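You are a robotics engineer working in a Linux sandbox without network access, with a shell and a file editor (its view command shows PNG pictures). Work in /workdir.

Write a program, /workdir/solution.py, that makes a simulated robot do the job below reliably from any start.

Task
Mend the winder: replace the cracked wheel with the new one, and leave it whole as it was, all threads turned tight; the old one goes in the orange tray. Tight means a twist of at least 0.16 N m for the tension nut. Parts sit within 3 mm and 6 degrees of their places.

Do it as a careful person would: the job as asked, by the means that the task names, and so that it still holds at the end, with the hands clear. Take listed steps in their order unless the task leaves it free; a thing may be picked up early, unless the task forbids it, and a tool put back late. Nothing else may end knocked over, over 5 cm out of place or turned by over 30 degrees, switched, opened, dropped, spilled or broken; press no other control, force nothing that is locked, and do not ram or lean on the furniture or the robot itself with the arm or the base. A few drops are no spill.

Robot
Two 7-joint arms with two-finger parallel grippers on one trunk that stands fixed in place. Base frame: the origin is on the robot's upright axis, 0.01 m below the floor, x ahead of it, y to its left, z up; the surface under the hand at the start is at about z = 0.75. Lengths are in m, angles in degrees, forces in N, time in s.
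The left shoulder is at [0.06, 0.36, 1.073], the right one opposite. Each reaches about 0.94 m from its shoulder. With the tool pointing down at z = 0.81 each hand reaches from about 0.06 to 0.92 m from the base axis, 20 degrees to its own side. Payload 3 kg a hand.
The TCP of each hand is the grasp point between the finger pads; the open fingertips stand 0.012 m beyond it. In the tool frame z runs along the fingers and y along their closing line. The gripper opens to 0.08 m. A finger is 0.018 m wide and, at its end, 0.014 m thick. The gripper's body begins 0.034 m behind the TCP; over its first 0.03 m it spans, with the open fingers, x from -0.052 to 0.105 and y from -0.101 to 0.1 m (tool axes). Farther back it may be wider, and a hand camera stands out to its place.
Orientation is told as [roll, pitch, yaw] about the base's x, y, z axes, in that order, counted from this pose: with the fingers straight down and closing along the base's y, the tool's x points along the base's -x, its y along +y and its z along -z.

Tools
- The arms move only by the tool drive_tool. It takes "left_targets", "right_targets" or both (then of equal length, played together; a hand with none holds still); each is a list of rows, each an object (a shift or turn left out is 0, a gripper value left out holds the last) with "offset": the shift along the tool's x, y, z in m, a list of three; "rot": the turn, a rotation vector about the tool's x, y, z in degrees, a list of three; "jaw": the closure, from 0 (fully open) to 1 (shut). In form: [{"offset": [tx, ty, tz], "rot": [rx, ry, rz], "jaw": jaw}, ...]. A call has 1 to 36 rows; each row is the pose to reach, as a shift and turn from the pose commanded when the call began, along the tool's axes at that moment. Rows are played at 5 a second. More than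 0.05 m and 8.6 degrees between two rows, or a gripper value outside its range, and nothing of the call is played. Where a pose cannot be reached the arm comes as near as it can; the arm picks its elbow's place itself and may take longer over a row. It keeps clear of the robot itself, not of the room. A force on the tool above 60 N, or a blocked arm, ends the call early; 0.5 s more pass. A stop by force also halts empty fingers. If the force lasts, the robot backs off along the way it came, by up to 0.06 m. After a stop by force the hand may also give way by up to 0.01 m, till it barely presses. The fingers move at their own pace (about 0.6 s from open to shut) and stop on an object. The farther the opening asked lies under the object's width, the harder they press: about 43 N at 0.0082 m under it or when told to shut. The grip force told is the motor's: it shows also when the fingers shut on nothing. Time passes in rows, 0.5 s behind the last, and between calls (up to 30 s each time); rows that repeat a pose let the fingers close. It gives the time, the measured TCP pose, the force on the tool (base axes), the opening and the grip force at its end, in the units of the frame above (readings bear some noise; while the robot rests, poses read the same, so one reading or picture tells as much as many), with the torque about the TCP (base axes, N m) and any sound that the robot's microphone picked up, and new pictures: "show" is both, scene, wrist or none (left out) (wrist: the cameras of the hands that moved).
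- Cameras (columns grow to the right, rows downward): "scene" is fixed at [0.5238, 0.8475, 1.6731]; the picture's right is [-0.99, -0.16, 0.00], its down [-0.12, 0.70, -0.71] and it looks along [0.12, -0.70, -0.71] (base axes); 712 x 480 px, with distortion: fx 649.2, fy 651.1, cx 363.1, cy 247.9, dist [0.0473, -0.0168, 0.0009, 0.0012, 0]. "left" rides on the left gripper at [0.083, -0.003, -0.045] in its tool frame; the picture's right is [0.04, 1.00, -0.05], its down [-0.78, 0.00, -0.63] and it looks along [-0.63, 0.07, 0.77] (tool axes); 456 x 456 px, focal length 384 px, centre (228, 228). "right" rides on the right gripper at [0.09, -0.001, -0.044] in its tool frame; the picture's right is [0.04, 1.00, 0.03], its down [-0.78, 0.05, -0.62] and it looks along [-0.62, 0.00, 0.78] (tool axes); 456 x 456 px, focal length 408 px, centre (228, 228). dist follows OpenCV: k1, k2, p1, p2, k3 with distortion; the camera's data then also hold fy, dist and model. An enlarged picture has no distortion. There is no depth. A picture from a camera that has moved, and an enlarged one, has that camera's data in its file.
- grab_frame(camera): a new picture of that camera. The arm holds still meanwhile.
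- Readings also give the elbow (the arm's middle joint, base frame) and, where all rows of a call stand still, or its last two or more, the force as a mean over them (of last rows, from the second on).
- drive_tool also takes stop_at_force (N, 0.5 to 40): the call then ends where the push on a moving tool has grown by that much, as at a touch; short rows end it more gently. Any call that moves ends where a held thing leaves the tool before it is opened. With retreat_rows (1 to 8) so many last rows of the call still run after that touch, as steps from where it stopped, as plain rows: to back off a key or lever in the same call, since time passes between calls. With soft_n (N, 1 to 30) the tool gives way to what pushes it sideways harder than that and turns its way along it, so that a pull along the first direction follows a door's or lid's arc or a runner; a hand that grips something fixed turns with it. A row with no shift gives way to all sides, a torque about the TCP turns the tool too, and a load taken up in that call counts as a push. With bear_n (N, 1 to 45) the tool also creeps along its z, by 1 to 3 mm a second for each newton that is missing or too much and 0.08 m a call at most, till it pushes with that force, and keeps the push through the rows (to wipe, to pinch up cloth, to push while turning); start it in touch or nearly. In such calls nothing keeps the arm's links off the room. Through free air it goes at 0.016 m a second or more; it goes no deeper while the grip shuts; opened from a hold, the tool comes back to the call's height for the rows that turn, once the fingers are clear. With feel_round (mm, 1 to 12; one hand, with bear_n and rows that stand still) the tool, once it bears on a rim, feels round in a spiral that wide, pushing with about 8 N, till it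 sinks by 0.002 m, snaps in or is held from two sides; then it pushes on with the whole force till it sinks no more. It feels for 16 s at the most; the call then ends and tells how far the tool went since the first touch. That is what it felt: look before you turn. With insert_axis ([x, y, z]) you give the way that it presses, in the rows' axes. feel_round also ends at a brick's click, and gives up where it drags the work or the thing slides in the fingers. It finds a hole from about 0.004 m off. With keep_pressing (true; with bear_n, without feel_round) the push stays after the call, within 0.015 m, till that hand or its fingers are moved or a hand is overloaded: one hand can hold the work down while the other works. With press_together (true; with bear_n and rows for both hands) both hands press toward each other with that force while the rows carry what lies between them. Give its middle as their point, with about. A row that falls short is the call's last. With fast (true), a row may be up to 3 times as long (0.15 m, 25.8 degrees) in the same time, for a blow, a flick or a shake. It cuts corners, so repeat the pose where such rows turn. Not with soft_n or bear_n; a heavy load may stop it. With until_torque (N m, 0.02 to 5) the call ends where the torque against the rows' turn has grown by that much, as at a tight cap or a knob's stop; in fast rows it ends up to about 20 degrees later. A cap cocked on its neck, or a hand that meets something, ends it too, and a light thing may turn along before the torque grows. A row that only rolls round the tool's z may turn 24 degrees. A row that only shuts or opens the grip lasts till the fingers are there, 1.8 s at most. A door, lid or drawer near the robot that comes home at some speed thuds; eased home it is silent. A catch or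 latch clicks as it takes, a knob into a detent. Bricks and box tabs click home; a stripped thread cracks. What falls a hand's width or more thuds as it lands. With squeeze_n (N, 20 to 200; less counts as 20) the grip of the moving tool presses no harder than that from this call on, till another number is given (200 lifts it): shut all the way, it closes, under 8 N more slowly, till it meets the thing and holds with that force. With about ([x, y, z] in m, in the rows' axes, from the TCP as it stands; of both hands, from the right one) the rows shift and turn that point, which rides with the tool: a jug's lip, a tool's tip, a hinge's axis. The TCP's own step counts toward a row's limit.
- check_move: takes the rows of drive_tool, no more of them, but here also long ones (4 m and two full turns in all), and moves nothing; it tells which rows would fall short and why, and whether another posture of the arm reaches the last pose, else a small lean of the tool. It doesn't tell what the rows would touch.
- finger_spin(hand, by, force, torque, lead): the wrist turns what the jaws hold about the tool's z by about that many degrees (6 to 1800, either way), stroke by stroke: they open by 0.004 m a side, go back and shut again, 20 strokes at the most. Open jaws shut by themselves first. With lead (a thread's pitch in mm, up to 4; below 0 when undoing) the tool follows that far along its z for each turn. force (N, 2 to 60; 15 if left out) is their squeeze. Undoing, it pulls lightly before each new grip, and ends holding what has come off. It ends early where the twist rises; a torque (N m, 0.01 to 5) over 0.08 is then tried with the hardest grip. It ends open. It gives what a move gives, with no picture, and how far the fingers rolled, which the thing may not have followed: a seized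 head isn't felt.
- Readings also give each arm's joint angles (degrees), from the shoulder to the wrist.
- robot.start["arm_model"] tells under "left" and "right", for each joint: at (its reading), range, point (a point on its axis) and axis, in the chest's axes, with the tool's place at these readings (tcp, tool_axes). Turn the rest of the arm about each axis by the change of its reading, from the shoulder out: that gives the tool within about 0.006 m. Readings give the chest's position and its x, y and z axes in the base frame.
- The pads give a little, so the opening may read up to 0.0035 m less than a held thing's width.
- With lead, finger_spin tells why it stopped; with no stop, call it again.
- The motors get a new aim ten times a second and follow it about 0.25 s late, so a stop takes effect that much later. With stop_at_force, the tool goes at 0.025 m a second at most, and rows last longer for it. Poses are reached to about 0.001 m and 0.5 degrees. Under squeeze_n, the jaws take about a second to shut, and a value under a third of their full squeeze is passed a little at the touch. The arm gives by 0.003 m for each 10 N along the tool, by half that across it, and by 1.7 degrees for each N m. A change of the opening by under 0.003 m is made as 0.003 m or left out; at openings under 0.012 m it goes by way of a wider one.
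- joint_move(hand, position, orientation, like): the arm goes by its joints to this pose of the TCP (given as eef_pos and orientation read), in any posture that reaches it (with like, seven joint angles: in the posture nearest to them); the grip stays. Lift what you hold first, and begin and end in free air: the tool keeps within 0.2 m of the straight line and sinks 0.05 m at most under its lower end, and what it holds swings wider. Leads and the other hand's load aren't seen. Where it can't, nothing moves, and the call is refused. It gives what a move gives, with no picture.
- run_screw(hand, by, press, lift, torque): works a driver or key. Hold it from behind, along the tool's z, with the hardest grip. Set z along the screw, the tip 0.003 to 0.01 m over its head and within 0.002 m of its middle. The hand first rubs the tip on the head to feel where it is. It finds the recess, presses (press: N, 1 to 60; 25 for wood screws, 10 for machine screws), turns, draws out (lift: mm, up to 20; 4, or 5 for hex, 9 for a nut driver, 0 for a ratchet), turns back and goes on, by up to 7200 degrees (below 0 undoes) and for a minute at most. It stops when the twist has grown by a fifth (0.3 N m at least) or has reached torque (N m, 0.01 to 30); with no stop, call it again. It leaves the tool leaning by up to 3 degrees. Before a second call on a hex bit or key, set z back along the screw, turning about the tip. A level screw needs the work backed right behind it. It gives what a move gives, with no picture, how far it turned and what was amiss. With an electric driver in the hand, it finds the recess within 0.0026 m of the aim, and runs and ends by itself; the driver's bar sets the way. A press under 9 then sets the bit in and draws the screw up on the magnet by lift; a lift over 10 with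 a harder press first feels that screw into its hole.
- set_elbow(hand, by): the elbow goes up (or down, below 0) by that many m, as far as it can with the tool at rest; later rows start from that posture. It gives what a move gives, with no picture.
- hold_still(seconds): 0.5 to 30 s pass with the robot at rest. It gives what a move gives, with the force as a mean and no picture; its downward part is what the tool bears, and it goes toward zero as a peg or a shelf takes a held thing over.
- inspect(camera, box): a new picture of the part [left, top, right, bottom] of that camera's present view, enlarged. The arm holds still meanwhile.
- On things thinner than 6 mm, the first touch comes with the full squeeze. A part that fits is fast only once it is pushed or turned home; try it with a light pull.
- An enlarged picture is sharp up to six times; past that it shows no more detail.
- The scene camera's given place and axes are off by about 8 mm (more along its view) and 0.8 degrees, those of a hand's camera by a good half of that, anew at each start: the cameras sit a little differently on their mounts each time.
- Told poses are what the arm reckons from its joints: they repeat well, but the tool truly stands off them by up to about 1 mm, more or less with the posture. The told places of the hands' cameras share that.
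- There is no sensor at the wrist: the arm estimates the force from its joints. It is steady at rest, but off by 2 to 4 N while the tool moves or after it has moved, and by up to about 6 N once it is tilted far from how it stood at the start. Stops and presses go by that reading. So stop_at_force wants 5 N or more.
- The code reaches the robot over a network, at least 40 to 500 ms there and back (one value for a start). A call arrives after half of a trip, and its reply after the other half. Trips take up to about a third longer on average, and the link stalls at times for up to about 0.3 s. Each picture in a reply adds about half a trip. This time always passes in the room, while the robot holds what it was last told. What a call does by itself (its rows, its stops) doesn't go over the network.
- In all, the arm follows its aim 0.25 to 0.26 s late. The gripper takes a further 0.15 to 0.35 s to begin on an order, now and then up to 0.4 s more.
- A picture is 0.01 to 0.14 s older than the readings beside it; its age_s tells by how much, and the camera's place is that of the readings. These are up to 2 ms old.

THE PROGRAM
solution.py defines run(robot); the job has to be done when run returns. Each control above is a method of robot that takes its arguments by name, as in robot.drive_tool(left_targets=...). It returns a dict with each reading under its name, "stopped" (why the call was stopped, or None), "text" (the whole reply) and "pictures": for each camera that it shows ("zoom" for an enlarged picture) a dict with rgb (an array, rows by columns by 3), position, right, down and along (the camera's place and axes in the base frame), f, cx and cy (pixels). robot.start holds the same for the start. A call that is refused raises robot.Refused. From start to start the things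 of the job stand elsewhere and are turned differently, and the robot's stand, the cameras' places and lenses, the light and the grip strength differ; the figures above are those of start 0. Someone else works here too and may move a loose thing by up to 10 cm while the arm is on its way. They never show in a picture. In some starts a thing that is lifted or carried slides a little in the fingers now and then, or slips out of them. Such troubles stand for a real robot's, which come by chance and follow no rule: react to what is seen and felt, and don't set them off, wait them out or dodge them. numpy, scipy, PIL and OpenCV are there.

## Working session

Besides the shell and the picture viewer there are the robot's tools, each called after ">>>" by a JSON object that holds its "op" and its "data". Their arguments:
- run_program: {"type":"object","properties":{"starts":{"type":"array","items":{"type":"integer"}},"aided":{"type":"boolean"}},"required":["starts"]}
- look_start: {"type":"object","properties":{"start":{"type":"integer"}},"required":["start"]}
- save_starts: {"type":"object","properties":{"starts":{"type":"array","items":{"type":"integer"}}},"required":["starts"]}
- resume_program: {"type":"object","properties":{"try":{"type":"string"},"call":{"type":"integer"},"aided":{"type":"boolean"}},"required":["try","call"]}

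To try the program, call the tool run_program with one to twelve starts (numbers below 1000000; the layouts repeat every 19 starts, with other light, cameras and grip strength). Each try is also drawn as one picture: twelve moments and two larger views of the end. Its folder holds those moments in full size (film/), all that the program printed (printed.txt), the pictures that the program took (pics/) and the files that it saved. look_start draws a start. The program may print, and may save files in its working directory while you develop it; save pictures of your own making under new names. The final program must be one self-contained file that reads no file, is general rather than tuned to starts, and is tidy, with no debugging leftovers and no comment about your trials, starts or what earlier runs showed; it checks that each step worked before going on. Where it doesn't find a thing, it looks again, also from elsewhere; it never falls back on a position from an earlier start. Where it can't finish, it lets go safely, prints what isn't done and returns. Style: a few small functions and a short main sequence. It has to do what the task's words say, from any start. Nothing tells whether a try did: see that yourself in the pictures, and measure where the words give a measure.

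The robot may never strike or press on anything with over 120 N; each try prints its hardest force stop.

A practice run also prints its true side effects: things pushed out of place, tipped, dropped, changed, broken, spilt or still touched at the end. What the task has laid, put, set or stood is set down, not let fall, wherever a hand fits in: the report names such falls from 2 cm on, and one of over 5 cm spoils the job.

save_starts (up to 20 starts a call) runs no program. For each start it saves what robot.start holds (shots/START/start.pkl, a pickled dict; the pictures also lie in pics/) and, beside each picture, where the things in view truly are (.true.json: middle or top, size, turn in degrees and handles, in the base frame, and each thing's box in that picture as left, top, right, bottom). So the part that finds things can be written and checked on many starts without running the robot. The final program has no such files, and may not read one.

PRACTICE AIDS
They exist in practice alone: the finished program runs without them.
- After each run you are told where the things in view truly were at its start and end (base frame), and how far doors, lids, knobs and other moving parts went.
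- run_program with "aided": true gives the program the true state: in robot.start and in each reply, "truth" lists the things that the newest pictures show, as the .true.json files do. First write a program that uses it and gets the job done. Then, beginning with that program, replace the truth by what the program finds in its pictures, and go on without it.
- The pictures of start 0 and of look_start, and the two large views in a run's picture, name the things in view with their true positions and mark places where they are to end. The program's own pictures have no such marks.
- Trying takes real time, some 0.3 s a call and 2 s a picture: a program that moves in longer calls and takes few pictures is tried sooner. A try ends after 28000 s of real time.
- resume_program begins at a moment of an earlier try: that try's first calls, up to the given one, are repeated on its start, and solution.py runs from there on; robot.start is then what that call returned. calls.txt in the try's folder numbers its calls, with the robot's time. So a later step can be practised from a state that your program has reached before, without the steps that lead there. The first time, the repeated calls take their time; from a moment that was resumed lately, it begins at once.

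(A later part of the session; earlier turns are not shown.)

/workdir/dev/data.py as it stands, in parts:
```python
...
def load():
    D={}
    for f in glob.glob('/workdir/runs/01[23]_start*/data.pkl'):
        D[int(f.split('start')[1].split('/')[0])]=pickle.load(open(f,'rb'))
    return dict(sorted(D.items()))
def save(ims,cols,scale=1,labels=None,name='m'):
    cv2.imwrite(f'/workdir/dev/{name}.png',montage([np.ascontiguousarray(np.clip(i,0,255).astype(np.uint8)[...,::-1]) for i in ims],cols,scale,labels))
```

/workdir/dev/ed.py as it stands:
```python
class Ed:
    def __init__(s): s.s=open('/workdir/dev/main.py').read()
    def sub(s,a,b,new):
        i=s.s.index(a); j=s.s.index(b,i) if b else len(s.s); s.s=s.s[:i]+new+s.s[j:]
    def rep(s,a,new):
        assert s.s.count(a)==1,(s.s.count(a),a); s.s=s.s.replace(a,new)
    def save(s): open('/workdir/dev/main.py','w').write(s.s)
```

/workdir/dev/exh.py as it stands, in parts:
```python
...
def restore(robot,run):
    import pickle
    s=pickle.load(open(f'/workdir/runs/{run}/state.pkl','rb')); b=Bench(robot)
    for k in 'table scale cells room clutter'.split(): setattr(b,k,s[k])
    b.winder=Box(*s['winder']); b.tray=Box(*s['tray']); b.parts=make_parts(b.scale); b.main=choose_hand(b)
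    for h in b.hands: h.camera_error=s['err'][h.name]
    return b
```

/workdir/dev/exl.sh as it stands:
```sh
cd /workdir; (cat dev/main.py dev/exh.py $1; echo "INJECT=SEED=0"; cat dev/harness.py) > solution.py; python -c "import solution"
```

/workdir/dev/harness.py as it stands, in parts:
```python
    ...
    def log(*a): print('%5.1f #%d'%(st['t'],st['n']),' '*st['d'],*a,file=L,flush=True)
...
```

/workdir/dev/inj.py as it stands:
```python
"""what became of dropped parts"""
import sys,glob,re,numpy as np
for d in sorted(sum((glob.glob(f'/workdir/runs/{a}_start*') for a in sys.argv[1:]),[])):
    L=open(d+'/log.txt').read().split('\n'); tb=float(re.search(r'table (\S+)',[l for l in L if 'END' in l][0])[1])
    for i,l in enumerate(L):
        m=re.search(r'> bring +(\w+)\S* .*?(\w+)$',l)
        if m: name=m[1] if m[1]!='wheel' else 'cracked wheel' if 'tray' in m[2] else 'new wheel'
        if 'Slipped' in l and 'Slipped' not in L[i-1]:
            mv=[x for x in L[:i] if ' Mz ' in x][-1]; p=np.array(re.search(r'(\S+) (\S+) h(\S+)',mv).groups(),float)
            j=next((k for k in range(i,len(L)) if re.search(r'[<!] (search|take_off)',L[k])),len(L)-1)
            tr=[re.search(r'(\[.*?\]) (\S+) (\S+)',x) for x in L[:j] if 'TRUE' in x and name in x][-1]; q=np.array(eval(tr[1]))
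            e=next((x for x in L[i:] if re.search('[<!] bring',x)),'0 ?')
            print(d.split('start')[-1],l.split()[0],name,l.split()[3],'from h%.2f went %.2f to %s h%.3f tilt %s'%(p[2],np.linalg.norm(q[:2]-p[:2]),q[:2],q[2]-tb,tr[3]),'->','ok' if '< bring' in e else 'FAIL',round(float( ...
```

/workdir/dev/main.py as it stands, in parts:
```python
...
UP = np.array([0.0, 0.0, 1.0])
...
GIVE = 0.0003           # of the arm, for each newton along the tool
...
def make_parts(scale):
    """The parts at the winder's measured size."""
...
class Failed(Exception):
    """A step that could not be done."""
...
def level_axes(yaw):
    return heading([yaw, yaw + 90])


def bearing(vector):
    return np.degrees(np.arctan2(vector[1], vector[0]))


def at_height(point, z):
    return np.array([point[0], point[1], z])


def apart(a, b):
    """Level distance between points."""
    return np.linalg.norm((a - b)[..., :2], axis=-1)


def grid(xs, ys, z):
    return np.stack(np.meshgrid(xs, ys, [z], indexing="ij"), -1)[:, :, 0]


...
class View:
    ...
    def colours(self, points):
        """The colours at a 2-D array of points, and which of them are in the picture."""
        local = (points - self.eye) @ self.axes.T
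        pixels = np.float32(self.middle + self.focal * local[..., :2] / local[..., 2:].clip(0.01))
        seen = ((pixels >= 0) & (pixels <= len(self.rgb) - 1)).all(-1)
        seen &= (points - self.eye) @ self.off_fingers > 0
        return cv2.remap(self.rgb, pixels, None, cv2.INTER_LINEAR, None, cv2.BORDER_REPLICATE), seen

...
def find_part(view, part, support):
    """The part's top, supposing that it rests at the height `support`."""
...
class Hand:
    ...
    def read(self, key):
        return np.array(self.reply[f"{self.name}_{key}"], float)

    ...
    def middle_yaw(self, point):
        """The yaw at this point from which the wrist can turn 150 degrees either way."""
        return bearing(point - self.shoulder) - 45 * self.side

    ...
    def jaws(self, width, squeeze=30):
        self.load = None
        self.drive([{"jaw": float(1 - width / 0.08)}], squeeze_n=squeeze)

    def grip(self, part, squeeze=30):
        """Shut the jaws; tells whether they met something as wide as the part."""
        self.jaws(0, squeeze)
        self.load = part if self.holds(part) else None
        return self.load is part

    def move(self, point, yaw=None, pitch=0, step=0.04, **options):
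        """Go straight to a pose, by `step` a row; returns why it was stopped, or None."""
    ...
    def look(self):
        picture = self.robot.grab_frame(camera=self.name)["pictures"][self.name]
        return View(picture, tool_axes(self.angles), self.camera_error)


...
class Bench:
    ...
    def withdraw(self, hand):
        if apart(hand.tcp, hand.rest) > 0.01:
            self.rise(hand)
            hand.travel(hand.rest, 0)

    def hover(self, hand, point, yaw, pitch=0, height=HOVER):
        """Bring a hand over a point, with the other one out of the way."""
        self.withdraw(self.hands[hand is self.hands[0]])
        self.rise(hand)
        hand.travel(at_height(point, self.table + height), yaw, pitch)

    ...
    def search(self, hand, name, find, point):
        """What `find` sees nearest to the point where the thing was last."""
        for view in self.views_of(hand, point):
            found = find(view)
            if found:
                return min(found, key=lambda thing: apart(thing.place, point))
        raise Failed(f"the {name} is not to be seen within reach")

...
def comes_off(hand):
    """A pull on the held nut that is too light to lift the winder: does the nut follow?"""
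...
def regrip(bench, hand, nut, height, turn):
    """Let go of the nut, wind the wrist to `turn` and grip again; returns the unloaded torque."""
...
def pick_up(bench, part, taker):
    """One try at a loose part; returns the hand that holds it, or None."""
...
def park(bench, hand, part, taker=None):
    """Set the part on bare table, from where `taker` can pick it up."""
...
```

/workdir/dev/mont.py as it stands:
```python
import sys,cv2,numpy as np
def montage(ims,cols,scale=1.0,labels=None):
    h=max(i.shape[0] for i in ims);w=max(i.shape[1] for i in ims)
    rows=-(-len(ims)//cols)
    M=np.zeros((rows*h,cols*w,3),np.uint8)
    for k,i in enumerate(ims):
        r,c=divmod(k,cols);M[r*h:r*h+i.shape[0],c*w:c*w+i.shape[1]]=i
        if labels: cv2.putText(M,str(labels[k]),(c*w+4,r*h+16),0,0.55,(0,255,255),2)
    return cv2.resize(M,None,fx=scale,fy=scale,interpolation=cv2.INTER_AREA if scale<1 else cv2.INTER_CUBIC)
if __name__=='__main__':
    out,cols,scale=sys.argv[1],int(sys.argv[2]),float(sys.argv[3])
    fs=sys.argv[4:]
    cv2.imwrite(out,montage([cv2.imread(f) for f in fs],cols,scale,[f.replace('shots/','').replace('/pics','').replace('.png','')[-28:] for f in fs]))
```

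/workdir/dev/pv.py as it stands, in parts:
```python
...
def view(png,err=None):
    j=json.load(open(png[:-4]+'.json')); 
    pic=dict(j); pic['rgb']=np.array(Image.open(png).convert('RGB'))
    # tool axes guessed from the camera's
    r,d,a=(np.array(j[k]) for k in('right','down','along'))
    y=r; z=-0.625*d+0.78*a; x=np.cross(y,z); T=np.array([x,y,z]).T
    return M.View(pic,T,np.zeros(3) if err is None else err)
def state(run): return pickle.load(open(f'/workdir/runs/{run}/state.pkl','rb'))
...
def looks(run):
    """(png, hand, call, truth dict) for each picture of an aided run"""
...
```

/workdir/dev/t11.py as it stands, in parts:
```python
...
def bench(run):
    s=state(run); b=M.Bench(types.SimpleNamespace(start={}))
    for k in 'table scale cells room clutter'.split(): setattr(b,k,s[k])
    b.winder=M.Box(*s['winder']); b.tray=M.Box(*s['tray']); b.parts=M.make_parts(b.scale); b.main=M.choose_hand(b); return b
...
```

```bash
cd /workdir && cat > dev/th.py <<'E'
import sys,glob,re,numpy as np,pickle
for d in sorted(sum((glob.glob(f'/workdir/runs/{a}_start*') for a in sys.argv[1:]),[])):
    L=[l for l in open(d+'/log.txt').read().split('\n') if 'TRUE' not in l]; s=pickle.load(open(d+'/state.pkl','rb'))['scale']
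    hold=max(.013*s,.0138); H=lambda l:float(re.search(r' h(\S+)',l)[1]); F=lambda l:eval(re.search(r' F (\[.*?\])',l)[1])[2]
    on=False
    for i,l in enumerate(L):
        if '> start_thread' in l:
            on=True; g=[x for x in L[:i] if 'squee=30' in x][-1]
        if '< start_thread' in l or '! start_thread' in l: on=False
        if on and 'bear_=15' in l:
            j=next((k for k in range(i,len(L)) if '< comes_off' in L[k]),i)
            print(d.split('/')[-1],'hold-err %.1f'%((H(g)-hold)*1e3),'touch %.1f press %.1f turn %.1f'%tuple((H(L[i+k])-.1*s-hold)*1e3 for k in(-1,0,1)),'|',*['%.1f/%.1f'%((H(x)-H(L[i+1]))*1e3,F(x)) for x in L[i+3:j] if ' F ' in x],L[j].split()[-1])
E
python dev/th.py 022 023 025
cat > dev/fz.py <<'E'
import sys,glob,re,numpy as np
for d in sorted(sum((glob.glob(f'/workdir/runs/{a}_start*') for a in sys.argv[1:]),[])):
    L=[l for l in open(d+'/log.txt').read().split('\n') if 'TRUE' not in l]
    H=lambda l:float(re.search(r' h(\S+)',l)[1]); F=lambda l:eval(re.search(r' F (\[.*?\])',l)[1])[2]
    out=[]
    for i,l in enumerate(L):
        if '> start_thread' in l: break
        if '> comes_off' in l:
            j=next((k for k in range(i,len(L)) if 'comes_off' in L[k] and k>i),i); p=[x for x in L[:i] if ' F ' in x][-1]
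            out.append('[%.1f '%F(p)+' '.join('%.1f/%.1f'%((H(x)-H(p))*1e3,F(x)) for x in L[i+1:j] if ' F ' in x)+']')
    print(d.split('start')[-1],len(out),*out[-3:])
E
python dev/fz.py 022 023 025
```

```text
023_start11 hold-err -0.1 touch -0.9 press -2.6 turn -3.3 | 0.0/4.7 0.1/-1.6 0.1/-3.9 False
023_start16 hold-err 0.6 touch -0.3 press -0.4 turn -3.3 | 0.0/1.5 0.0/-4.1 False
023_start19 hold-err 0.2 touch -4.4 press -4.4 turn -4.9 | 0.0/2.1 0.1/-2.0 0.1/-3.8 False
023_start40 hold-err -0.1 touch -0.5 press -2.0 turn -6.5 | 0.0/2.5 0.0/-0.6 0.0/-5.2 False
023_start41 hold-err 0.5 touch -3.2 press -3.3 turn -3.8 | 0.0/2.7 0.1/0.3 0.1/-2.5 False
023_start43 hold-err -0.7 touch -1.0 press -1.3 turn -4.2 | -0.1/-2.2 -0.1/-4.2 False
023_start44 hold-err 0.0 touch 0.1 press -3.1 turn -3.7 | -0.2/5.8 -0.3/2.0 -0.2/-4.2 False
023_start45 hold-err 0.2 touch -1.6 press -1.9 turn -2.7 | -0.4/3.2 -0.4/-2.9 -0.2/-7.4 False
023_start46 hold-err 0.7 touch 0.1 press -0.2 turn -4.5 | 0.0/0.0 0.1/-3.8 False
023_start47 hold-err 0.0 touch -2.9 press -2.9 turn -3.4 | 0.0/0.9 0.0/-4.0 False
025_start48 hold-err 0.1 touch 1.1 press 1.0 turn 1.0 | 0.2/4.5 0.0/2.1 0.8/-0.9 False
025_start48 hold-err 0.4 touch -2.2 press -2.3 turn -2.5 | 0.0/-3.0 0.0/-6.8 False
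025_start49 hold-err -0.1 touch -3.0 press -3.0 turn -3.5 | 0.0/4.4 0.0/-1.6 0.1/-5.2 False
025_start50 hold-err 91.1 touch -9.8 press -9.8 turn -10.0 | 0.1/1.0 0.1/-3.2 False
025_start52 hold-err 0.3 touch -3.5 press -3.5 turn -4.1 | 0.0/4.5 0.0/-1.3 0.0/-5.3 False
025_start53 hold-err 0.4 touch -0.1 press -0.5 turn -4.5 | 0.0/-0.5 1.9/-2.2 True
025_start53 hold-err 0.4 touch -1.2 press -4.9 turn -4.9 | 0.0/4.1 0.4/-1.0 1.9/0.0 True
025_start53 hold-err 0.4 touch -3.9 press -4.7 turn -5.1 | 0.1/3.3 0.1/-1.4 1.1/-1.6 True
025_start53 hold-err 0.0 touch -0.4 press -1.4 turn -4.8 | 0.0/2.3 1.7/-0.2 True
025_start53 hold-err 0.0 touch -4.8 press -4.9 turn -5.0 | 0.1/2.5 0.4/0.1 1.8/-0.6 True
025_start53 hold-err 0.0 touch -3.8 press -5.1 turn -7.3 | 0.1/3.3 0.0/-0.9 0.2/-2.3 False
025_start53 hold-err -0.3 touch -5.6 press -5.6 turn -6.7 | 0.0/3.3 0.0/-0.1 0.0/-3.1 False
025_start54 hold-err 0.3 touch -0.0 press -0.3 turn -3.2 | 0.0/-0.8 0.2/-3.6 False
025_start55 hold-err 0.2 touch -3.1 press -3.2 turn -3.2 | 0.0/3.0 0.0/0.1 0.0/-3.4 False
025_start56 hold-err 0.4 touch -1.9 press -1.9 turn -2.1 | 0.0/1.6 0.0/-2.9 0.1/-2.5 False
025_start57 hold-err -0.1 touch -0.9 press -1.0 turn -4.2 | -0.2/-0.4 -0.2/-2.8 0.2/-7.0 False
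10 11 [2.5 0.0/-3.4] [3.2 1.8/0.3] [9.7 0.0/1.2 0.0/-1.8 0.1/-4.9]
11 12 [0.9 0.0/-2.1 0.0/-5.7] [-0.8 0.5/-1.4 1.9/-1.6] [12.0 0.0/5.9 0.0/0.8 0.0/-1.1]
12 11 [1.2 0.0/-2.7 0.0/-4.9] [1.7 1.9/0.2] [15.1 0.0/3.5 0.0/-2.2 0.0/-4.2]
13 11 [2.6 0.0/-3.8] [2.0 0.0/-2.0 0.0/-6.4] [-0.8 1.2/-0.8]
14 12 [2.6 0.0/-4.3] [1.3 0.9/-0.8 2.5/0.0] [9.1 0.0/1.0 0.0/-4.6]
15 10 [2.4 0.0/-1.0 0.0/-2.7 0.0/-4.9] [-0.1 1.2/1.0] [14.6 0.0/3.9 0.0/-0.5 0.1/-0.5]
16 11 [5.3 0.0/-2.2 0.0/-4.8] [3.1 1.9/0.1] [10.9 0.0/0.6 0.0/-4.0]
18 12 [-0.6 0.0/-2.7 0.1/-5.4] [0.1 1.8/0.6] [11.2 0.0/0.5 0.0/-1.3 0.0/-5.0]
19 9 [3.3 0.0/-1.4 0.1/-7.3] [4.4 0.0/-1.7 0.0/-5.7] [4.6 1.7/1.6]
21 10 [0.1 0.0/-1.4 0.1/-4.4] [0.6 0.4/-0.8 1.8/-1.0] [15.2 0.0/4.4 0.0/-1.7 0.0/-3.2]
27 9 [2.8 0.0/-2.6 0.0/-5.3] [-0.1 1.1/-0.6] [8.4 0.0/3.6 0.0/1.9 0.1/-7.2]
39 12 [2.4 0.0/-1.3 0.0/-5.1] [-1.2 0.6/-2.1 2.2/-1.4] [-1.1 0.0/-4.5]
11 12 [1.7 0.0/-2.3 0.0/-4.6] [0.5 0.5/-3.1] [-2.0 0.5/-2.2 1.6/-2.7]
13 11 [3.2 0.1/-3.9] [1.5 0.1/-3.0 0.1/-6.1] [2.0 1.6/-0.8]
16 10 [3.5 0.0/-2.5 0.0/-6.1] [4.6 0.0/-3.7] [6.0 1.8/2.1]
19 9 [4.0 0.1/-3.0 0.1/-6.5] [3.2 0.0/-0.7 0.0/-5.6] [5.4 1.7/1.4]
40 9 [2.6 0.0/-1.7 0.0/-4.7] [2.0 0.0/-4.3] [1.2 0.9/-1.6 2.4/-1.8]
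41 9 [4.3 0.0/-1.7 0.0/-4.8] [2.2 0.0/-2.5 0.1/-2.9 0.3/-4.0] [3.2 1.6/-0.2]
42 9 [2.0 0.0/-2.9 0.1/-4.6] [2.0 0.1/-2.8 0.1/-5.9] [2.7 2.2/-0.4]
43 10 [4.1 0.0/-3.2] [4.1 0.0/-3.3] [3.6 1.2/0.1]
44 11 [0.0 0.0/-3.6] [2.4 0.0/-4.2] [-0.8 0.5/-1.1 1.7/-1.1]
45 11 [0.1 0.0/-6.1] [3.5 0.0/-4.8] [-1.1 1.0/-0.8 2.9/-2.7]
46 8 [0.8 0.0/-3.9] [2.2 0.0/-2.2 0.0/-4.5] [-1.1 0.5/-1.7 2.0/-0.8]
47 10 [2.5 0.0/-5.2] [2.3 0.0/-2.2 0.0/-5.6] [0.5 2.0/-0.9]
13 11 [2.7 0.0/-3.9] [2.3 0.0/-2.3 0.1/-4.6] [3.8 2.0/1.0]
48 10 [0.3 0.0/-3.3] [1.6 0.0/-2.9 0.0/-6.0] [0.7 0.7/-0.4 2.5/-0.4]
49 11 [1.4 0.0/-1.0 0.0/-6.5] [1.8 0.0/-2.9 0.0/-6.0] [1.7 0.4/1.3 3.1/1.3]
50 10 [0.2 -0.2/-2.2 -0.2/-6.0] [-0.8 0.0/-1.9 0.0/-6.0] [-1.3 0.4/-1.0 2.3/-0.8]
52 11 [2.0 0.0/-2.5 0.0/-6.3] [2.9 0.1/-2.1 0.1/-5.0] [0.2 1.2/-0.8]
53 9 [4.1 0.0/-3.2] [2.9 0.0/-1.7 0.1/-3.8] [1.0 2.4/0.0]
54 10 [5.6 0.0/-1.7 0.0/-4.0] [5.5 0.0/-2.2 0.0/-5.9] [3.0 2.2/3.2]
55 10 [2.5 0.0/-0.9 0.0/-4.1] [3.3 0.0/-2.9 0.0/-4.1] [2.5 1.2/-0.2]
56 11 [2.0 0.0/-3.1] [-0.1 0.0/-3.3] [0.0 1.4/-0.2]
57 9 [3.4 0.1/-2.1 0.2/-5.1] [3.1 0.5/-1.5 0.4/-7.7] [1.6 1.8/0.9]
```

```bash
cd /workdir && cat dev/aim2.py; cat dev/t11.py; sed -n 1,40p dev/data.py
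```

```text
"""spindle estimate against the truth, in the winder's frame"""
import sys,glob,re,numpy as np
np.set_printoptions(precision=1,suppress=True,sign=' ',floatmode='fixed')
A=[]
for d in sorted(sum((glob.glob(f'/workdir/runs/{a}_start*') for a in sys.argv[1:]),[])):
    L=open(d+'/log.txt').read().split('\n'); T={}; E=[]; W=[]; P=[]; on=False; hand=''
    for i,l in enumerate(L):
        m=re.search(r'TRUE (\w+ \w+) (\[.*?\])',l)
        if m: T[m[1]]=np.array(eval(m[2]))[:2]
        if '< explore' in l: on=True
        if '< choose_hand' in l: hand=l.split()[-1]
        m=re.search(r'< search \(\[ *(\S+) +(\S+) +\S+ *\] (\S+) (\S)',l)
        if m and on:
            est=np.array([float(m[1]),float(m[2])])
            if m[4]=='[' and np.linalg.norm(est-T['bobbin winder'])<0.01:
                yaw=np.radians(float(m[3])); R=np.array([[np.cos(yaw),np.sin(yaw)],[-np.sin(yaw),np.cos(yaw)]]); W.append(R@(T['bobbin winder']-est)*1e3)
                E+=[R@(v-est)*1e3 for k,v in T.items() if 'winder' not in k and 'spring' not in k and np.linalg.norm(v-est)<0.005]
            elif m[4]!='[': P+=[(v-est)*1e3 for k,v in T.items() if 'spring' not in k and np.linalg.norm(v-est)<0.004]
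    A.append(np.mean(E,0)); print(d.split('/')[-1].ljust(12),hand[0],'yaw %4.0f'%np.degrees(yaw),'winder',np.mean(W,0),'stack',A[-1],'parts',np.mean(P,0))
print(np.mean(A,0),np.std(A,0))
import sys; sys.path.insert(0,'/workdir/dev')
from pv import *
import types
def bench(run):
    s=state(run); b=M.Bench(types.SimpleNamespace(start={}))
    for k in 'table scale cells room clutter'.split(): setattr(b,k,s[k])
    b.winder=M.Box(*s['winder']); b.tray=M.Box(*s['tray']); b.parts=M.make_parts(b.scale); b.main=M.choose_hand(b); return b
if __name__=='__main__':
  for d in sum((sorted(glob.glob(f'/workdir/runs/{a}_start*')) for a in ('019','022','023')),[]):
    run=d.split('/')[-1]; b=bench(run); out=[]; seen=set()
    for m in re.finditer(r'> pick_up +(\w+)\[(.*?)\]',open(d+'/log.txt').read()):
        p={'nut':b.parts.nut,'spring':b.parts.spring,'disc':b.parts.disc,'wheel':b.parts.new_wheel}[m[1]]; p.place=np.array(m[2].split(),float)
        key=tuple((p.place*50).round())
        if key not in seen:
            seen.add(key); h,g=M.choose_grip(b,p,b.main)
            if g.margin<0.012 or g.pitch or '42' in run: out.append('%s%s:%s %.0f p%d'%(m[1],p.place[:2].round(2),h.name[0],g.margin*1e3,g.pitch))
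        p.place=None
    if out: print(run,*out[:12])
import glob,pickle,numpy as np,cv2,sys
sys.path.insert(0,'/workdir/dev')
from mont import montage
def load():
    D={}
    for f in glob.glob('/workdir/runs/01[23]_start*/data.pkl'):
        D[int(f.split('start')[1].split('/')[0])]=pickle.load(open(f,'rb'))
    return dict(sorted(D.items()))
def save(ims,cols,scale=1,labels=None,name='m'):
    cv2.imwrite(f'/workdir/dev/{name}.png',montage([np.ascontiguousarray(np.clip(i,0,255).astype(np.uint8)[...,::-1]) for i in ims],cols,scale,labels))
```

```bash
cd /workdir && cat > dev/t12.py <<'E'
"""collect the pick-up views of the nut with truth"""
import sys; sys.path.insert(0,'/workdir/dev')
from pv import *
from data import save
def collect(name='nut',batches=('019','022','023','025')):
    out=[]
    for d in sum((sorted(glob.glob(f'/workdir/runs/{a}_start*')) for a in batches),[]):
        run=d.split('/')[-1]; s=state(run); part=getattr(M.make_parts(s['scale']),name)
        for png,hand,call,T in looks(run):
            if part.name not in T: continue
            c,yaw,tilt=T[part.name]
            if abs(c[2]-s['table']-part.height/2)>0.002 or tilt%180>2 or not s['err'][hand].any(): continue
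            v=view(png,s['err'][hand]); h=v.eye[2]-s['table']
            if abs(h-0.19)<0.012 and abs(M.apart(v.eye,c)-0.087)<0.012 and v.colours(c[None,None])[1].all(): out.append((run,v,part,M.at_height(c,s['table']),tilt))
    return out
if __name__=='__main__':
    S=collect(); ims=[]; lab=[]; E=[]
    for run,v,part,c,tilt in S:
        f=[x for x in M.find_part(v,part,c[2]) if M.apart(x.place,c)<0.01]
        R=M.level_axes(M.bearing(c-v.eye))
        e=R@(c-f[0].place)*1e3 if f else np.array([np.nan]*2); E.append(e)
        st=np.linspace(-.03,.03,200); g=M.grid(-st,-st,0)[...,:2]@R+c+M.UP*part.height
        im=np.ascontiguousarray(255*(v.colours(g)[0]/255)**0.6)
        if f: cv2.circle(im,(int(100+e[1]/.3),int(100+e[0]/.3)),2,(255,0,0),-1)
        cv2.circle(im,(100,100),1,(0,255,0),-1)
        ims.append(im); lab.append('%s %.1f %d'%(run[1:].replace('start',''),e[0],tilt))
    E=np.array(E); print(len(E),np.nanmean(E,0),np.nanstd(E,0),np.isnan(E).sum())
    o=np.argsort(-np.nan_to_num(E[:,0],nan=9)); o=list(o[:12])+list(o[-6:])
    save([ims[k] for k in o],6,1,[lab[k] for k in o])
E
python dev/t12.py
```

```text
Traceback (most recent call last):
  File "/workdir/dev/t12.py", line 25, in <module>
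    cv2.circle(im,(100,100),1,(0,255,0),-1)
    ^^^
NameError: name 'cv2' is not defined
```

View /workdir/dev/m.png

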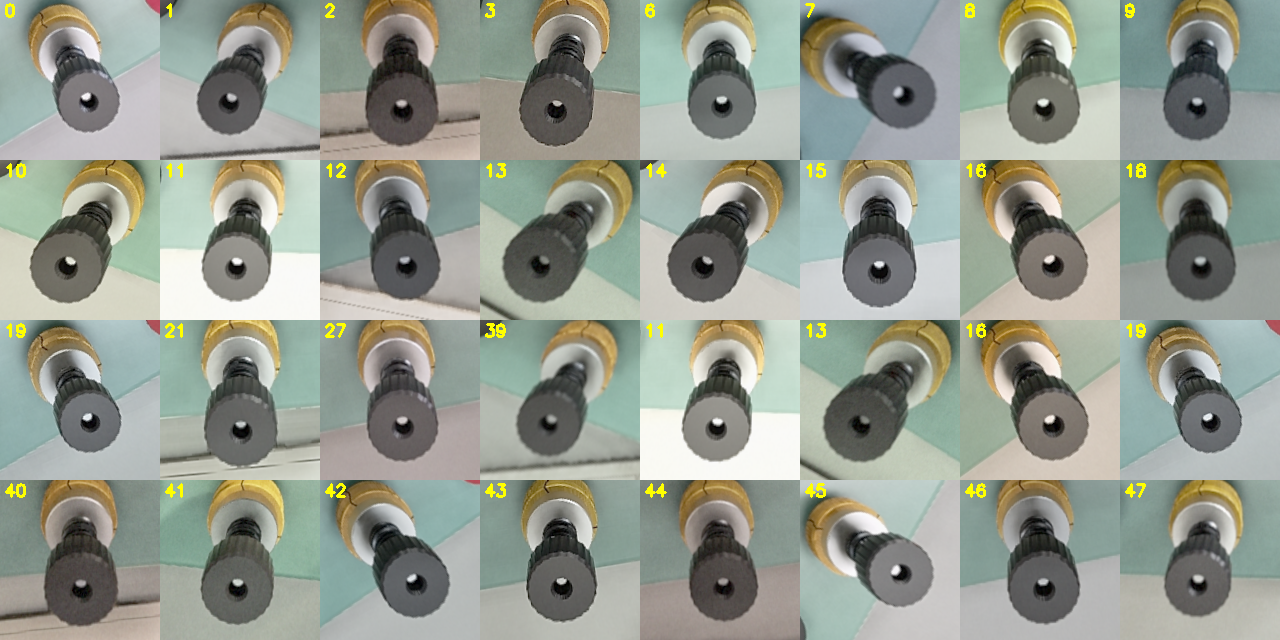

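```bash
cd /workdir && sed -i 's/^from data import save/from data import save\nimport cv2/' dev/t12.py && python dev/t12.py
```

```text
49 [1.00989417 0.09215691] [1.03109118 0.78683418] 14
```

View /workdir/dev/m.png

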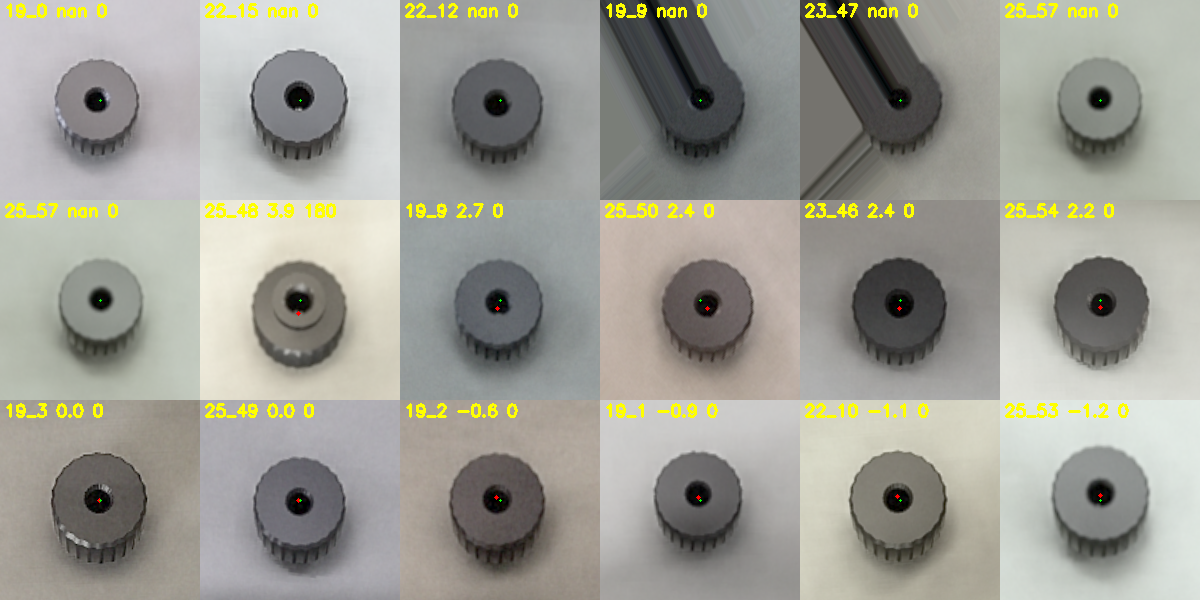

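```bash
cd /workdir && python dev/inj.py 025 | cut -c1-170; for d in runs/019_* runs/022_* runs/023_* runs/025_*; do echo -n "$(basename $d): slips $(grep -c 'left the tool' $d/log.txt) "; grep TRUE $d/log.txt | python -c "
import sys,re
T={};F={}
for l in sys.stdin:
    m=re.search(r'TRUE (.*?) \[.*?\] (\S+) (\S+)',l); T[m[1]]=m[3]; F.setdefault(m[1],m[3])
print({k:v for k,v in F.items() if float(v)>3},{k:v for k,v in T.items() if float(v)>3})"; done | grep -v "slips 0 {} {}"
```

```text
13 214.4 nut set_down from h0.06 went 0.01 to [0.696 0.223] h0.007 tilt 0 -> ok 28 s
13 259.9 spring set_down from h0.14 went 0.16 to [ 0.611 -0.19 ] h0.008 tilt 90 -> ok 211 s
13 517.9 cracked wheel lay_in_tray from h0.17 went 0.07 to [0.642 0.126] h0.020 tilt 59 -> FAIL 52 s
48 228.1 nut set_down from h0.15 went 0.12 to [ 0.772 -0.077] h0.142 tilt 0 -> ok 30 s
48 307.8 disc set_down from h0.14 went 0.04 to [0.701 0.014] h0.004 tilt 180 -> ok 32 s
48 537.6 spring slide_down from h0.20 went 0.19 to [ 0.675 -0.239] h0.010 tilt 0 -> ok 145 s
48 730.2 nut screw_on from h0.11 went 0.04 to [ 0.79  -0.112] h0.054 tilt 0 -> ok 360 s
49 344.9 cracked wheel set_down from h0.16 went 0.01 to [0.749 0.182] h0.011 tilt 0 -> ok 31 s
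49 423.6 new wheel pick_up from h0.12 went 0.00 to [0.651 0.138] h0.007 tilt 0 -> ok 29 s
49 470.5 disc slide_down from h0.20 went 0.03 to [ 0.693 -0.03 ] h0.048 tilt 0 -> ok 84 s
50 232.5 spring set_down from h0.15 went 0.06 to [ 0.619 -0.334] h0.008 tilt 0 -> ok 66 s
50 486.2 nut start_thread from h0.14 went 0.00 to [ 0.678 -0.276] h0.105 tilt 0 -> ok 280 s
50 502.8 nut take_off from h0.15 went 0.00 to [ 0.678 -0.276] h0.105 tilt 0 -> ok 263 s
52 349.6 new wheel pick_up from h0.14 went 0.00 to [0.595 0.004] h0.007 tilt 0 -> ok 31 s
53 215.8 nut set_down from h0.06 went 0.00 to [ 0.629 -0.158] h0.138 tilt 0 -> ok 32 s
53 270.0 spring set_down from h0.05 went 0.20 to [0.702 0.011] h0.086 tilt 0 -> ok 80 s
53 495.1 new wheel pick_up from h0.14 went 0.00 to [ 0.724 -0.228] h0.007 tilt 0 -> ok 31 s
53 801.8 nut screw_on from h0.11 went 0.04 to [ 0.735 -0.019] h0.053 tilt 0 -> ok 357 s
54 235.5 spring set_down from h0.05 went 0.00 to [ 0.637 -0.167] h0.009 tilt 0 -> ok 63 s
54 318.6 disc set_down from h0.14 went 0.19 to [ 0.554 -0.003] h0.135 tilt 0 -> ok 65 s
54 342.2 disc set_down from h0.04 went 0.00 to [ 0.565 -0.19 ] h0.004 tilt 180 -> ok 42 s
54 358.9 disc pick_up from h0.12 went 0.00 to [ 0.565 -0.19 ] h0.004 tilt 180 -> ok 25 s
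54 436.6 new wheel pick_up from h0.12 went 0.00 to [ 0.728 -0.201] h0.007 tilt 0 -> ok 32 s
55 293.4 cracked wheel set_down from h0.05 went 0.02 to [0.652 0.079] h0.006 tilt 0 -> ok 60 s
55 404.7 disc pick_up from h0.10 went 0.00 to [ 0.824 -0.26 ] h0.003 tilt 0 -> ok 28 s
55 449.9 spring pick_up from h0.14 went 0.01 to [ 0.756 -0.259] h0.008 tilt 0 -> ok 77 s
56 419.0 disc pick_up from h0.10 went 0.00 to [ 0.682 -0.183] h0.004 tilt 0 -> ok 36 s
57 309.6 cracked wheel set_down from h0.14 went 0.11 to [ 0.598 -0.119] h0.006 tilt 0 -> ok 72 s
57 406.4 new wheel slide_down from h0.19 went 0.10 to [ 0.582 -0.156] h0.006 tilt 180 -> ok 68 s
57 494.2 disc pick_up from h0.14 went 0.00 to [0.579 0.091] h0.003 tilt 0 -> ok 33 s
57 593.0 nut pick_up from h0.10 went 0.01 to [ 0.559 -0.133] h0.007 tilt 0 -> ok 259 s
019_start2: slips 1 {} {}
022_start13: slips 1 {} {}
022_start18: slips 1 {} {'pressure disc': '180'}
022_start19: slips 1 {} {'tension spring': '90'}
023_start13: slips 1 {} {'tension spring': '90'}
023_start42: slips 2 {} {'tension spring': '90'}
025_start13: slips 0 {} {'tension spring': '180', 'cracked wheel': '59'}
025_start48: slips 0 {} {'pressure disc': '180'}
025_start50: slips 1 {} {}
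025_start54: slips 3 {} {'pressure disc': '180'}
025_start57: slips 0 {} {'new wheel': '180'}
```

```bash
cd /workdir && cat > dev/t13.py <<'E'
import sys; sys.path.insert(0,'/workdir/dev')
from t12 import *
ims=[];lab=[]
for name in ('disc','new_wheel','nut'):
    S=collect(name,('022','025'))
    fl={r for r,v,p,c,t in S if t>90}; seen=set()
    for run,v,part,c,tilt in S:
        if run in fl and (run,tilt>90) not in seen:
            seen.add((run,tilt>90)); R=M.level_axes(M.bearing(c-v.eye))
            st=np.linspace(-.028,.028,240); g=M.grid(-st,-st,0)[...,:2]@R+c+M.UP*part.height
            ims.append(v.colours(g)[0]); lab.append('%s %s %d'%(run[1:].replace('start',''),name,tilt))
save(ims,5,1,lab)
E
python dev/t13.py; cat start0/pics/000_scene.true.json 2>/dev/null | head -c 1500; ls shots | head -3; python - <<'E'
import json,glob,collections
C=collections.Counter()
for f in glob.glob('/workdir/shots/*/pics/*scene.true.json'):
    j=json.load(open(f)); j=j if isinstance(j,list) else j.get('things',j)
    for t in j: C[t['name'],t.get('tilt')]+=1
print(C)
E
```

```text
0
1
10
Counter({('bobbin winder', 0): 39, ('new wheel', 0): 39, ('pressure disc', 0): 39, ('tension nut', 0): 39, ('cracked wheel', 0): 39, ('orange tray', None): 39, ('orange tray', 0): 39, ('tension spring', 0): 37, ('binding strip', 0): 33, ('card rest', 0): 33, ('binding nut', 0): 31, ('cream cotton swatch', 0): 28, ('cone holder', 0): 26, ('purple lining swatch', 0): 18, ('cone pad', 0): 13, ('leaflet', 0): 9, ('swatch book back', 0): 1})
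```

View /workdir/dev/m.png

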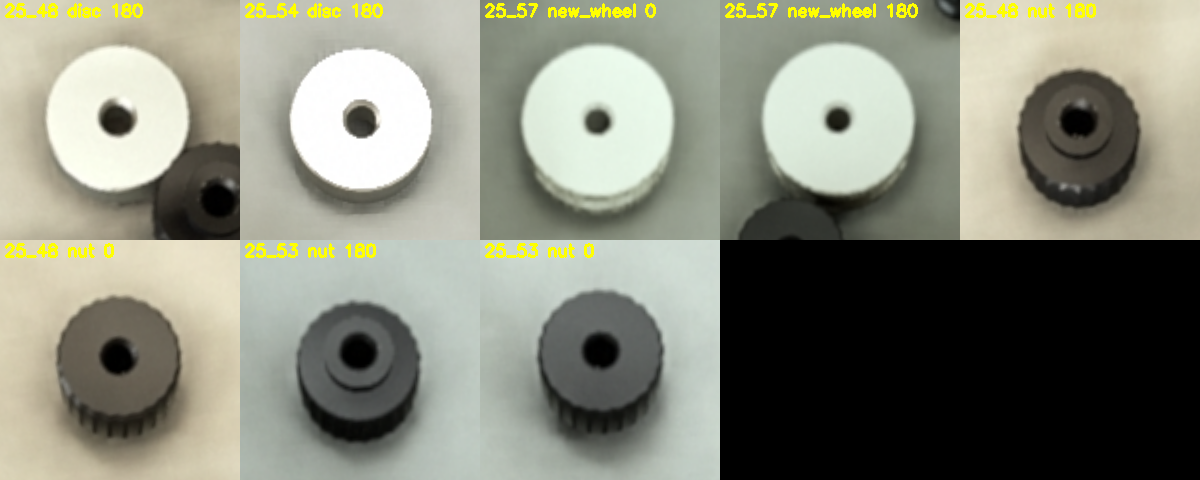

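```bash
cd /workdir && for r in 025_start48 025_start53; do echo $r; grep -E "TRUE tension nut|start_thread|INJECT" runs/$r/log.txt | awk '{ if ($3=="TRUE") { t=$10; k=(t>150?"flip":(t<10?"up":"tilt")); if (k!=p) print; p=k } else print }' | cut -c1-120; done; for d in runs/01[4-9]_* runs/02[0-5]_*; do [ -f $d/log.txt ] && grep -B3 'left the tool' $d/log.txt | grep -v TRUE | grep -E 'left the tool|>' | sed "s|^|$(basename $d) |" | cut -c1-110; done
```

```text
025_start48
  2.3 #1     TRUE tension nut [0.772, -0.076, 0.844] -110.0 0 [0.836, 0.852]
221.7 #120     INJECT tension nut
246.4 #133      TRUE tension nut [0.712, -0.026, 0.747] 135.0 180 [0.739, 0.755]
306.0 #158     INJECT pressure disc
534.6 #267     INJECT tension spring
700.3 #346    > start_thread  right nut[ 0.6746 -0.0057  0.7391]
720.7 #355    < start_thread True
722.1 #356      TRUE tension nut [0.79, -0.112, 0.793] -33.0 0 [0.785, 0.801]
833.9 #404    > start_thread  right nut[ 0.6757 -0.2405  0.7391]
852.5 #412    < start_thread True
025_start53
  2.7 #1     TRUE tension nut [0.702, 0.011, 0.852] -81.0 0 [0.844, 0.86]
213.9 #111     INJECT tension nut
235.6 #125      TRUE tension nut [0.607, -0.2, 0.756] 165.0 180 [0.748, 0.764]
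268.0 #139     INJECT tension spring
493.3 #243    INJECT new wheel
624.5 #306    > start_thread  right nut[ 0.6295 -0.158   0.7476]
688.6 #331       TRUE tension nut [0.705, 0.006, 0.859] 82.0 150 [0.842, 0.876]
694.5 #335    < start_thread False
706.0 #339       TRUE tension nut [0.625, -0.158, 0.756] -176.0 180 [0.748, 0.764]
724.1 #349    > start_thread  right nut[ 0.623  -0.1604  0.7476]
782.1 #373       TRUE tension nut [0.704, 0.017, 0.859] -142.0 149 [0.842, 0.876]
792.2 #377    < start_thread True
794.0 #378      TRUE tension nut [0.735, -0.019, 0.801] 8.0 0 [0.793, 0.809]
899.2 #426    > start_thread  right nut[ 0.6282 -0.1597  0.7476]
920.3 #435    < start_thread True
015_start17 217.5 #122    > free_spot  spring right 0 right
015_start17 217.5 #122    > set_down  right spring [ 0.756  -0.262   0.7444] (0.015 8.015 0)
015_start17 219.6 #123       . r 7  0.7563 -0.2625 h0.1453 [-0.1, 0.3, 7.9] F [0.2, 0.5, -1.2] Mz 0.0 w 0.0 18
015_start4 684.0 #389      . r 34 bear_=10 until=0.3 0.6148 0.0172 h0.0995 [-0.5, 0.6, -178.9] F [-0.7, -1.7, 
019_start2 402.0 #236      . l 7  0.6459 0.1626 h0.0978 [0.0, 0.0, -3.8] F [1.0, 1.9, 2.0] Mz -0.04 w 0.0141 0
021_start17 621.2 #66      . r 7  0.6884 -0.1924 h0.1449 [0.0, -0.2, 45.3] F [1.0, 0.3, -0.2] Mz -0.02 w 0.018
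022_start13 240.7 #142    > set_down  left spring [0.788  0.25   0.7481] (0.015 -98.59 0)
022_start13 244.9 #144       . l 6  0.7881 0.2495 h0.0468 [-0.2, 0.2, -98.9] F [0.1, 0.8, -0.7] Mz 0.21 w 0.00
022_start18 347.8 #198      . r 7  0.4676 0.0500 h0.1138 [0.0, 0.2, -29.9] F [1.7, -0.5, -0.2] Mz -0.14 w 0.01
022_start19 499.8 #289   > fit  right spring[ 0.5398 -0.2137  0.7493]
022_start19 501.0 #290      . r 6  0.6046 -0.0995 h0.1888 [0.2, 0.1, 23.4] F [0.1, -1.2, 2.6] Mz 0.05 w 0.0 25
023_start13 456.4 #251   > fit_spring  left spring[0.8043 0.242  0.7484]
023_start13 456.4 #251    > slide_down  left spring[0.8043 0.242  0.7484]
023_start13 457.8 #252       . l 9  0.7638 0.1807 h0.1703 [0.2, 0.1, -72.7] F [-0.9, 0.4, 0.0] Mz 0.17 w 0.011
023_start42 378.0 #216      . l 7  0.5247 -0.0630 h0.1445 [0.0, -0.2, 32.6] F [-2.5, 0.2, 0.2] Mz 0.19 w 0.021
023_start42 431.1 #254    > free_spot  spring[0.7183 0.2458 0.7356] left ((0 0) (45 0) (90 0) (0 45) (0 -15)) 
023_start42 431.1 #254    > set_down  left spring[0.7183 0.2458 0.7356] [0.708  0.314  0.7356] (0.015 -154.1 0
023_start42 432.6 #255       . l 18  0.7153 0.2651 h0.1446 [0.0, -0.2, -62.0] F [-1.8, -0.6, -1.7] Mz 0.04 w 0
025_start50 502.8 #275      . r 9 stop_=9 0.6789 -0.2768 h0.1456 [0.0, 0.4, 14.1] F [0.0, -0.7, 0.3] Mz -0.18 
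025_start54 337.4 #187    > set_down  right disc[ 0.6565 -0.1163  0.7335] [ 0.564  -0.19    0.7335] (0.015 48.
025_start54 342.2 #189       . r 7  0.5645 -0.1902 h0.0436 [-0.2, -0.2, 48.7] F [1.0, -0.1, 1.8] Mz 0.18 w 0.0
025_start54 358.9 #200      . r 7  0.5654 -0.1901 h0.1246 [-0.1, 0.1, 63.4] F [1.2, -0.2, 2.2] Mz 0.0 w 0.0206
025_start54 436.6 #244      . r 7  0.7293 -0.1999 h0.1221 [0.0, -0.1, 13.6] F [-1.5, 0.5, 2.0] Mz 0.03 w 0.026
```

```bash
cd /workdir && cat dev/exh.py; python - <<'E'
import pickle,numpy as np
s=pickle.load(open('shots/0/start.pkl','rb'))
m=s['arm_model']['left']
for k,v in m.items(): print(k,v if not isinstance(v,list) or not isinstance(v[0],dict) else '\n'.join(map(str,v)))
E
for r in 023_start47 023_start11 023_start44 023_start45; do grep -m1 -n "> park" runs/$r/log.txt; done
```

```text
np.set_printoptions(precision=4,suppress=True,linewidth=200)
def tr(h,name):
    for t in h.reply.get('truth') or []:
        if name in t['name'] and 'centre' in t: return t
def show(h,tag,names=('tension nut','winder')):
    ts=[tr(h,n) for n in names]
    print(tag,'z%.4f'%h.tcp[2],'yaw%.1f'%h.angles[2],'F',h.read('force'),'Mz',h.read('moment')[2],'w',h.read('width'),h.read('finger_force'),*[(t['centre'][2],t['yaw'],t['tilt']) for t in ts if t],(h.reply.get('stopped') or '')[:40])
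def restore(robot,run):
    import pickle
    s=pickle.load(open(f'/workdir/runs/{run}/state.pkl','rb')); b=Bench(robot)
    for k in 'table scale cells room clutter'.split(): setattr(b,k,s[k])
    b.winder=Box(*s['winder']); b.tray=Box(*s['tray']); b.parts=make_parts(b.scale); b.main=choose_hand(b)
    for h in b.hands: h.camera_error=s['err'][h.name]
    return b
at [7.11, 7.85, 5.48, 102.88, -0.76, 69.32, 12.86]
range [[-164.0, 164.0], [-99.0, 99.0], [-164.0, 164.0], [6.0, 174.0], [-164.0, 164.0], [-33.0, 179.0], [-209.0, 119.0]]
point [[0.06, 0.36, 0.0], [0.06, 0.36, 0.0], [0.1028, 0.3547, 0.313], [0.1826, 0.3368, 0.3018], [0.5615, 0.2517, 0.2433], [0.5615, 0.2517, 0.2433], [0.6473, 0.2321, 0.1363]]
axis [[0.0, 0.0, -1.0], [0.1238, 0.9923, 0.0], [-0.1355, 0.0169, -0.9906], [0.2171, 0.9761, -0.013], [-0.9121, 0.2076, 0.3534], [0.2217, 0.9751, -0.0007], [0.0004, 0.0006, 1.0]]
slides [False, False, False, False, False, False, False]
tcp [0.6472, 0.232, 0.0363]
tool_axes [[-1.0, -0.0009, 0.0004], [-0.0009, 1.0, -0.0006], [-0.0004, -0.0006, -1.0]]
263:226.2 #116   > park  right nut
189:211.3 #129   > park  right nut
265:217.6 #127   > park  left nut
288:206.2 #124   > park  left nut
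```

```bash
cd /workdir && cp dev/main.py dev/main_025.py && python - <<'E'
import sys; sys.path.insert(0,'dev')
from ed import Ed
e=Ed()
e.rep('''    def move(self, point, yaw=None, pitch=0, step=0.04, **options):''','''    def move(self, point, yaw=None, pitch=0, roll=0, step=0.04, **options):''')
e.rep('''turn = np.array([0, pitch, start[2] if yaw is None else yaw]) - start''','''turn = np.array([roll, pitch, start[2] if yaw is None else yaw]) - start''')
e.rep('''        return stopped if stopped or count <= 36 else self.move(point, yaw, pitch, step, **options)
''','''        if stopped or count <= 36:
            return stopped
        return self.move(point, yaw, pitch, roll, step, **options)
''')
e.rep('''return self.move(point, None, pitch, step, stop_at_force=force)''','''return self.move(point, pitch=pitch, step=step, stop_at_force=force)''')
e.sub('def comes_off(hand):','def regrip(','''def comes_off(hand):
    """A pull on the held nut that is too light to lift the winder: does the nut follow?"""
    start = hand.tcp[2]
    for _ in range(10):
        hand.move(hand.tcp + UP * GIVE * (hand.read("force")[2] + 5.5))
        rise, pull = hand.tcp[2] - start, -hand.read("force")[2]
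        if rise > 0.001 or pull > (3 if rise < 0.0003 else 5):
            break
    return rise > 0.001


''')
e.rep('''def lay_in_tray(''','''def turn_over(bench, hand, part):
    """Pass the part to the other hand, which takes it from underneath and sets it down."""
    other = bench.other(hand)
    meeting = np.array([0.45, 0, bench.table + 0.27])

    def face(one, gap, **options):
        tcp = meeting + [0, one.side * (part.hold - part.height / 2 + gap), 0]
        if one.move(tcp, 0, 45 * one.side, -90 * one.side, **options):
            raise Failed(f"the {part.name} cannot be passed from hand to hand")

    other.jaws(2 * part.radius + 0.014)
    bench.hover(hand, meeting, 0, height=0.27)
    face(hand, 0)
    face(other, 0.06)
    face(other, 0, step=0.003, stop_at_force=9)
    if not other.grip(part):
        raise Slipped
    hand.jaws(2 * part.radius + 0.014)
    face(hand, 0.1, step=0.02)
    park(bench, other, part, hand)


def lay_in_tray(''')
e.rep('''    def rise(self, hand):''','''    def other(self, hand):
        return self.hands[hand is self.hands[0]]

    def rise(self, hand):''')
e.rep('''self.withdraw(self.hands[hand is self.hands[0]])''','''self.withdraw(self.other(hand))''')
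e.rep('''sorted(self.hands, key=lambda other: other is not hand)''','''[hand, self.other(hand)]''')
e.rep('''    face(hand, 0.1, step=0.02)
''','''    face(hand, 0.1, step=0.02)
    bench.hover(other, meeting, 0, height=0.27)
''')
e.save()
E
cat > dev/e4.py <<'E'
def run(robot):
    b=restore(robot,RUN); h=b.main; nut=b.parts.nut; h.load=nut
    b.parts.new_wheel.place=np.array([2,2,0.])
    def views():
        for turn in (0,60,120,-60,-120):
            b.hover(h,nut.place,h.middle_yaw(nut.place)+turn); h.look()
    for k in range(2):
        turn_over(b,h,nut); views()
        print([x.read('joint angles') for x in b.hands])
        for _ in range(4):
            if pick_up(b,nut,h): break
    park(b,h,nut); b.rise(h)
E
(echo "RUN='023_start47'"; cat dev/e4.py) > dev/e4r.py; sh dev/exl.sh dev/e4r.py
```

```text
(no output)
```

>>> {"op": "resume_program", "data": {"try": "023_start47", "call": 116, "aided": true}}

```text
start 47: the program ran to its end; ended at 415 s after 75 calls; force stops 0; side effects: none; picture: runs/026_start47/film.png
truly, at the start (base frame, m): bobbin winder middle [0.603, 0.007, 0.787], turned -91.0 degrees; new wheel middle [0.634, -0.146, 0.744], turned -168.0 degrees; pressure disc middle [0.603, 0.007, 0.805], turned -91.0 degrees; tension spring middle [0.603, 0.007, 0.817], turned -91.0 degrees; tension nut middle [0.603, 0.007, 0.834], turned -91.0 degrees; cracked wheel middle [0.603, 0.007, 0.794], turned -91.0 degrees; orange tray top [0.639, 0.209, 0.742], turned -74.0 degrees; binding nut middle [0.604, 0.432, 0.762], turned -107.0 degrees; orange tray middle [0.639, 0.209, 0.75], turned -74.0 degrees; binding strip middle [0.713, 0.398, 0.759], turned -107.0 degrees; card rest middle [0.676, 0.454, 0.746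], turned -107.0 degrees; leaflet middle [0.879, 0.054, 0.875], turned -93.0 degrees; cream cotton swatch middle [0.63, 0.514, 0.756], turned -107.0 degrees; cone holder middle [0.7, -0.514, 0.755], turned -101.0 degrees; purple lining swatch middle [0.771, 0.47, 0.756], turned -107.0 degrees
truly, at the end (base frame, m): bobbin winder middle [0.603, 0.007, 0.787], turned -88.0 degrees; new wheel middle [0.634, -0.146, 0.744], turned -168.0 degrees; pressure disc middle [0.603, 0.007, 0.805], turned -88.0 degrees; tension spring middle [0.603, 0.007, 0.817], turned -88.0 degrees; tension nut middle [0.557, -0.206, 0.745], turned 6.0 degrees; cracked wheel middle [0.603, 0.007, 0.794], turned -88.0 degrees; orange tray top [0.639, 0.209, 0.742], turned -74.0 degrees; leaflet middle [0.879, 0.054, 0.875], turned -93.0 degrees; binding nut middle [0.604, 0.432, 0.762], turned -107.0 degrees; cream cotton swatch middle [0.63, 0.514, 0.756], turned -107.0 degrees; cone holder middle [0.827, -0.531, 0.755], turned -101.0 degrees; orange tray middle [0.639, 0.209, 0.75], turned -74.0 degrees
[array([ -8.9, -39.8,  -9.4, 147.4,  -6.6,  71.8, -14.3]), array([-10.6,  14. ,  27. , 133.8, -11.1,  33.8,  82.6])]
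[array([ -3.1, -39.8, -14.4, 147.2,  -9.7,  72. , -11.3]), array([ -6.5,  13.7,  23.1, 133.5,  -9.5,  34.3,  81.6])]
```

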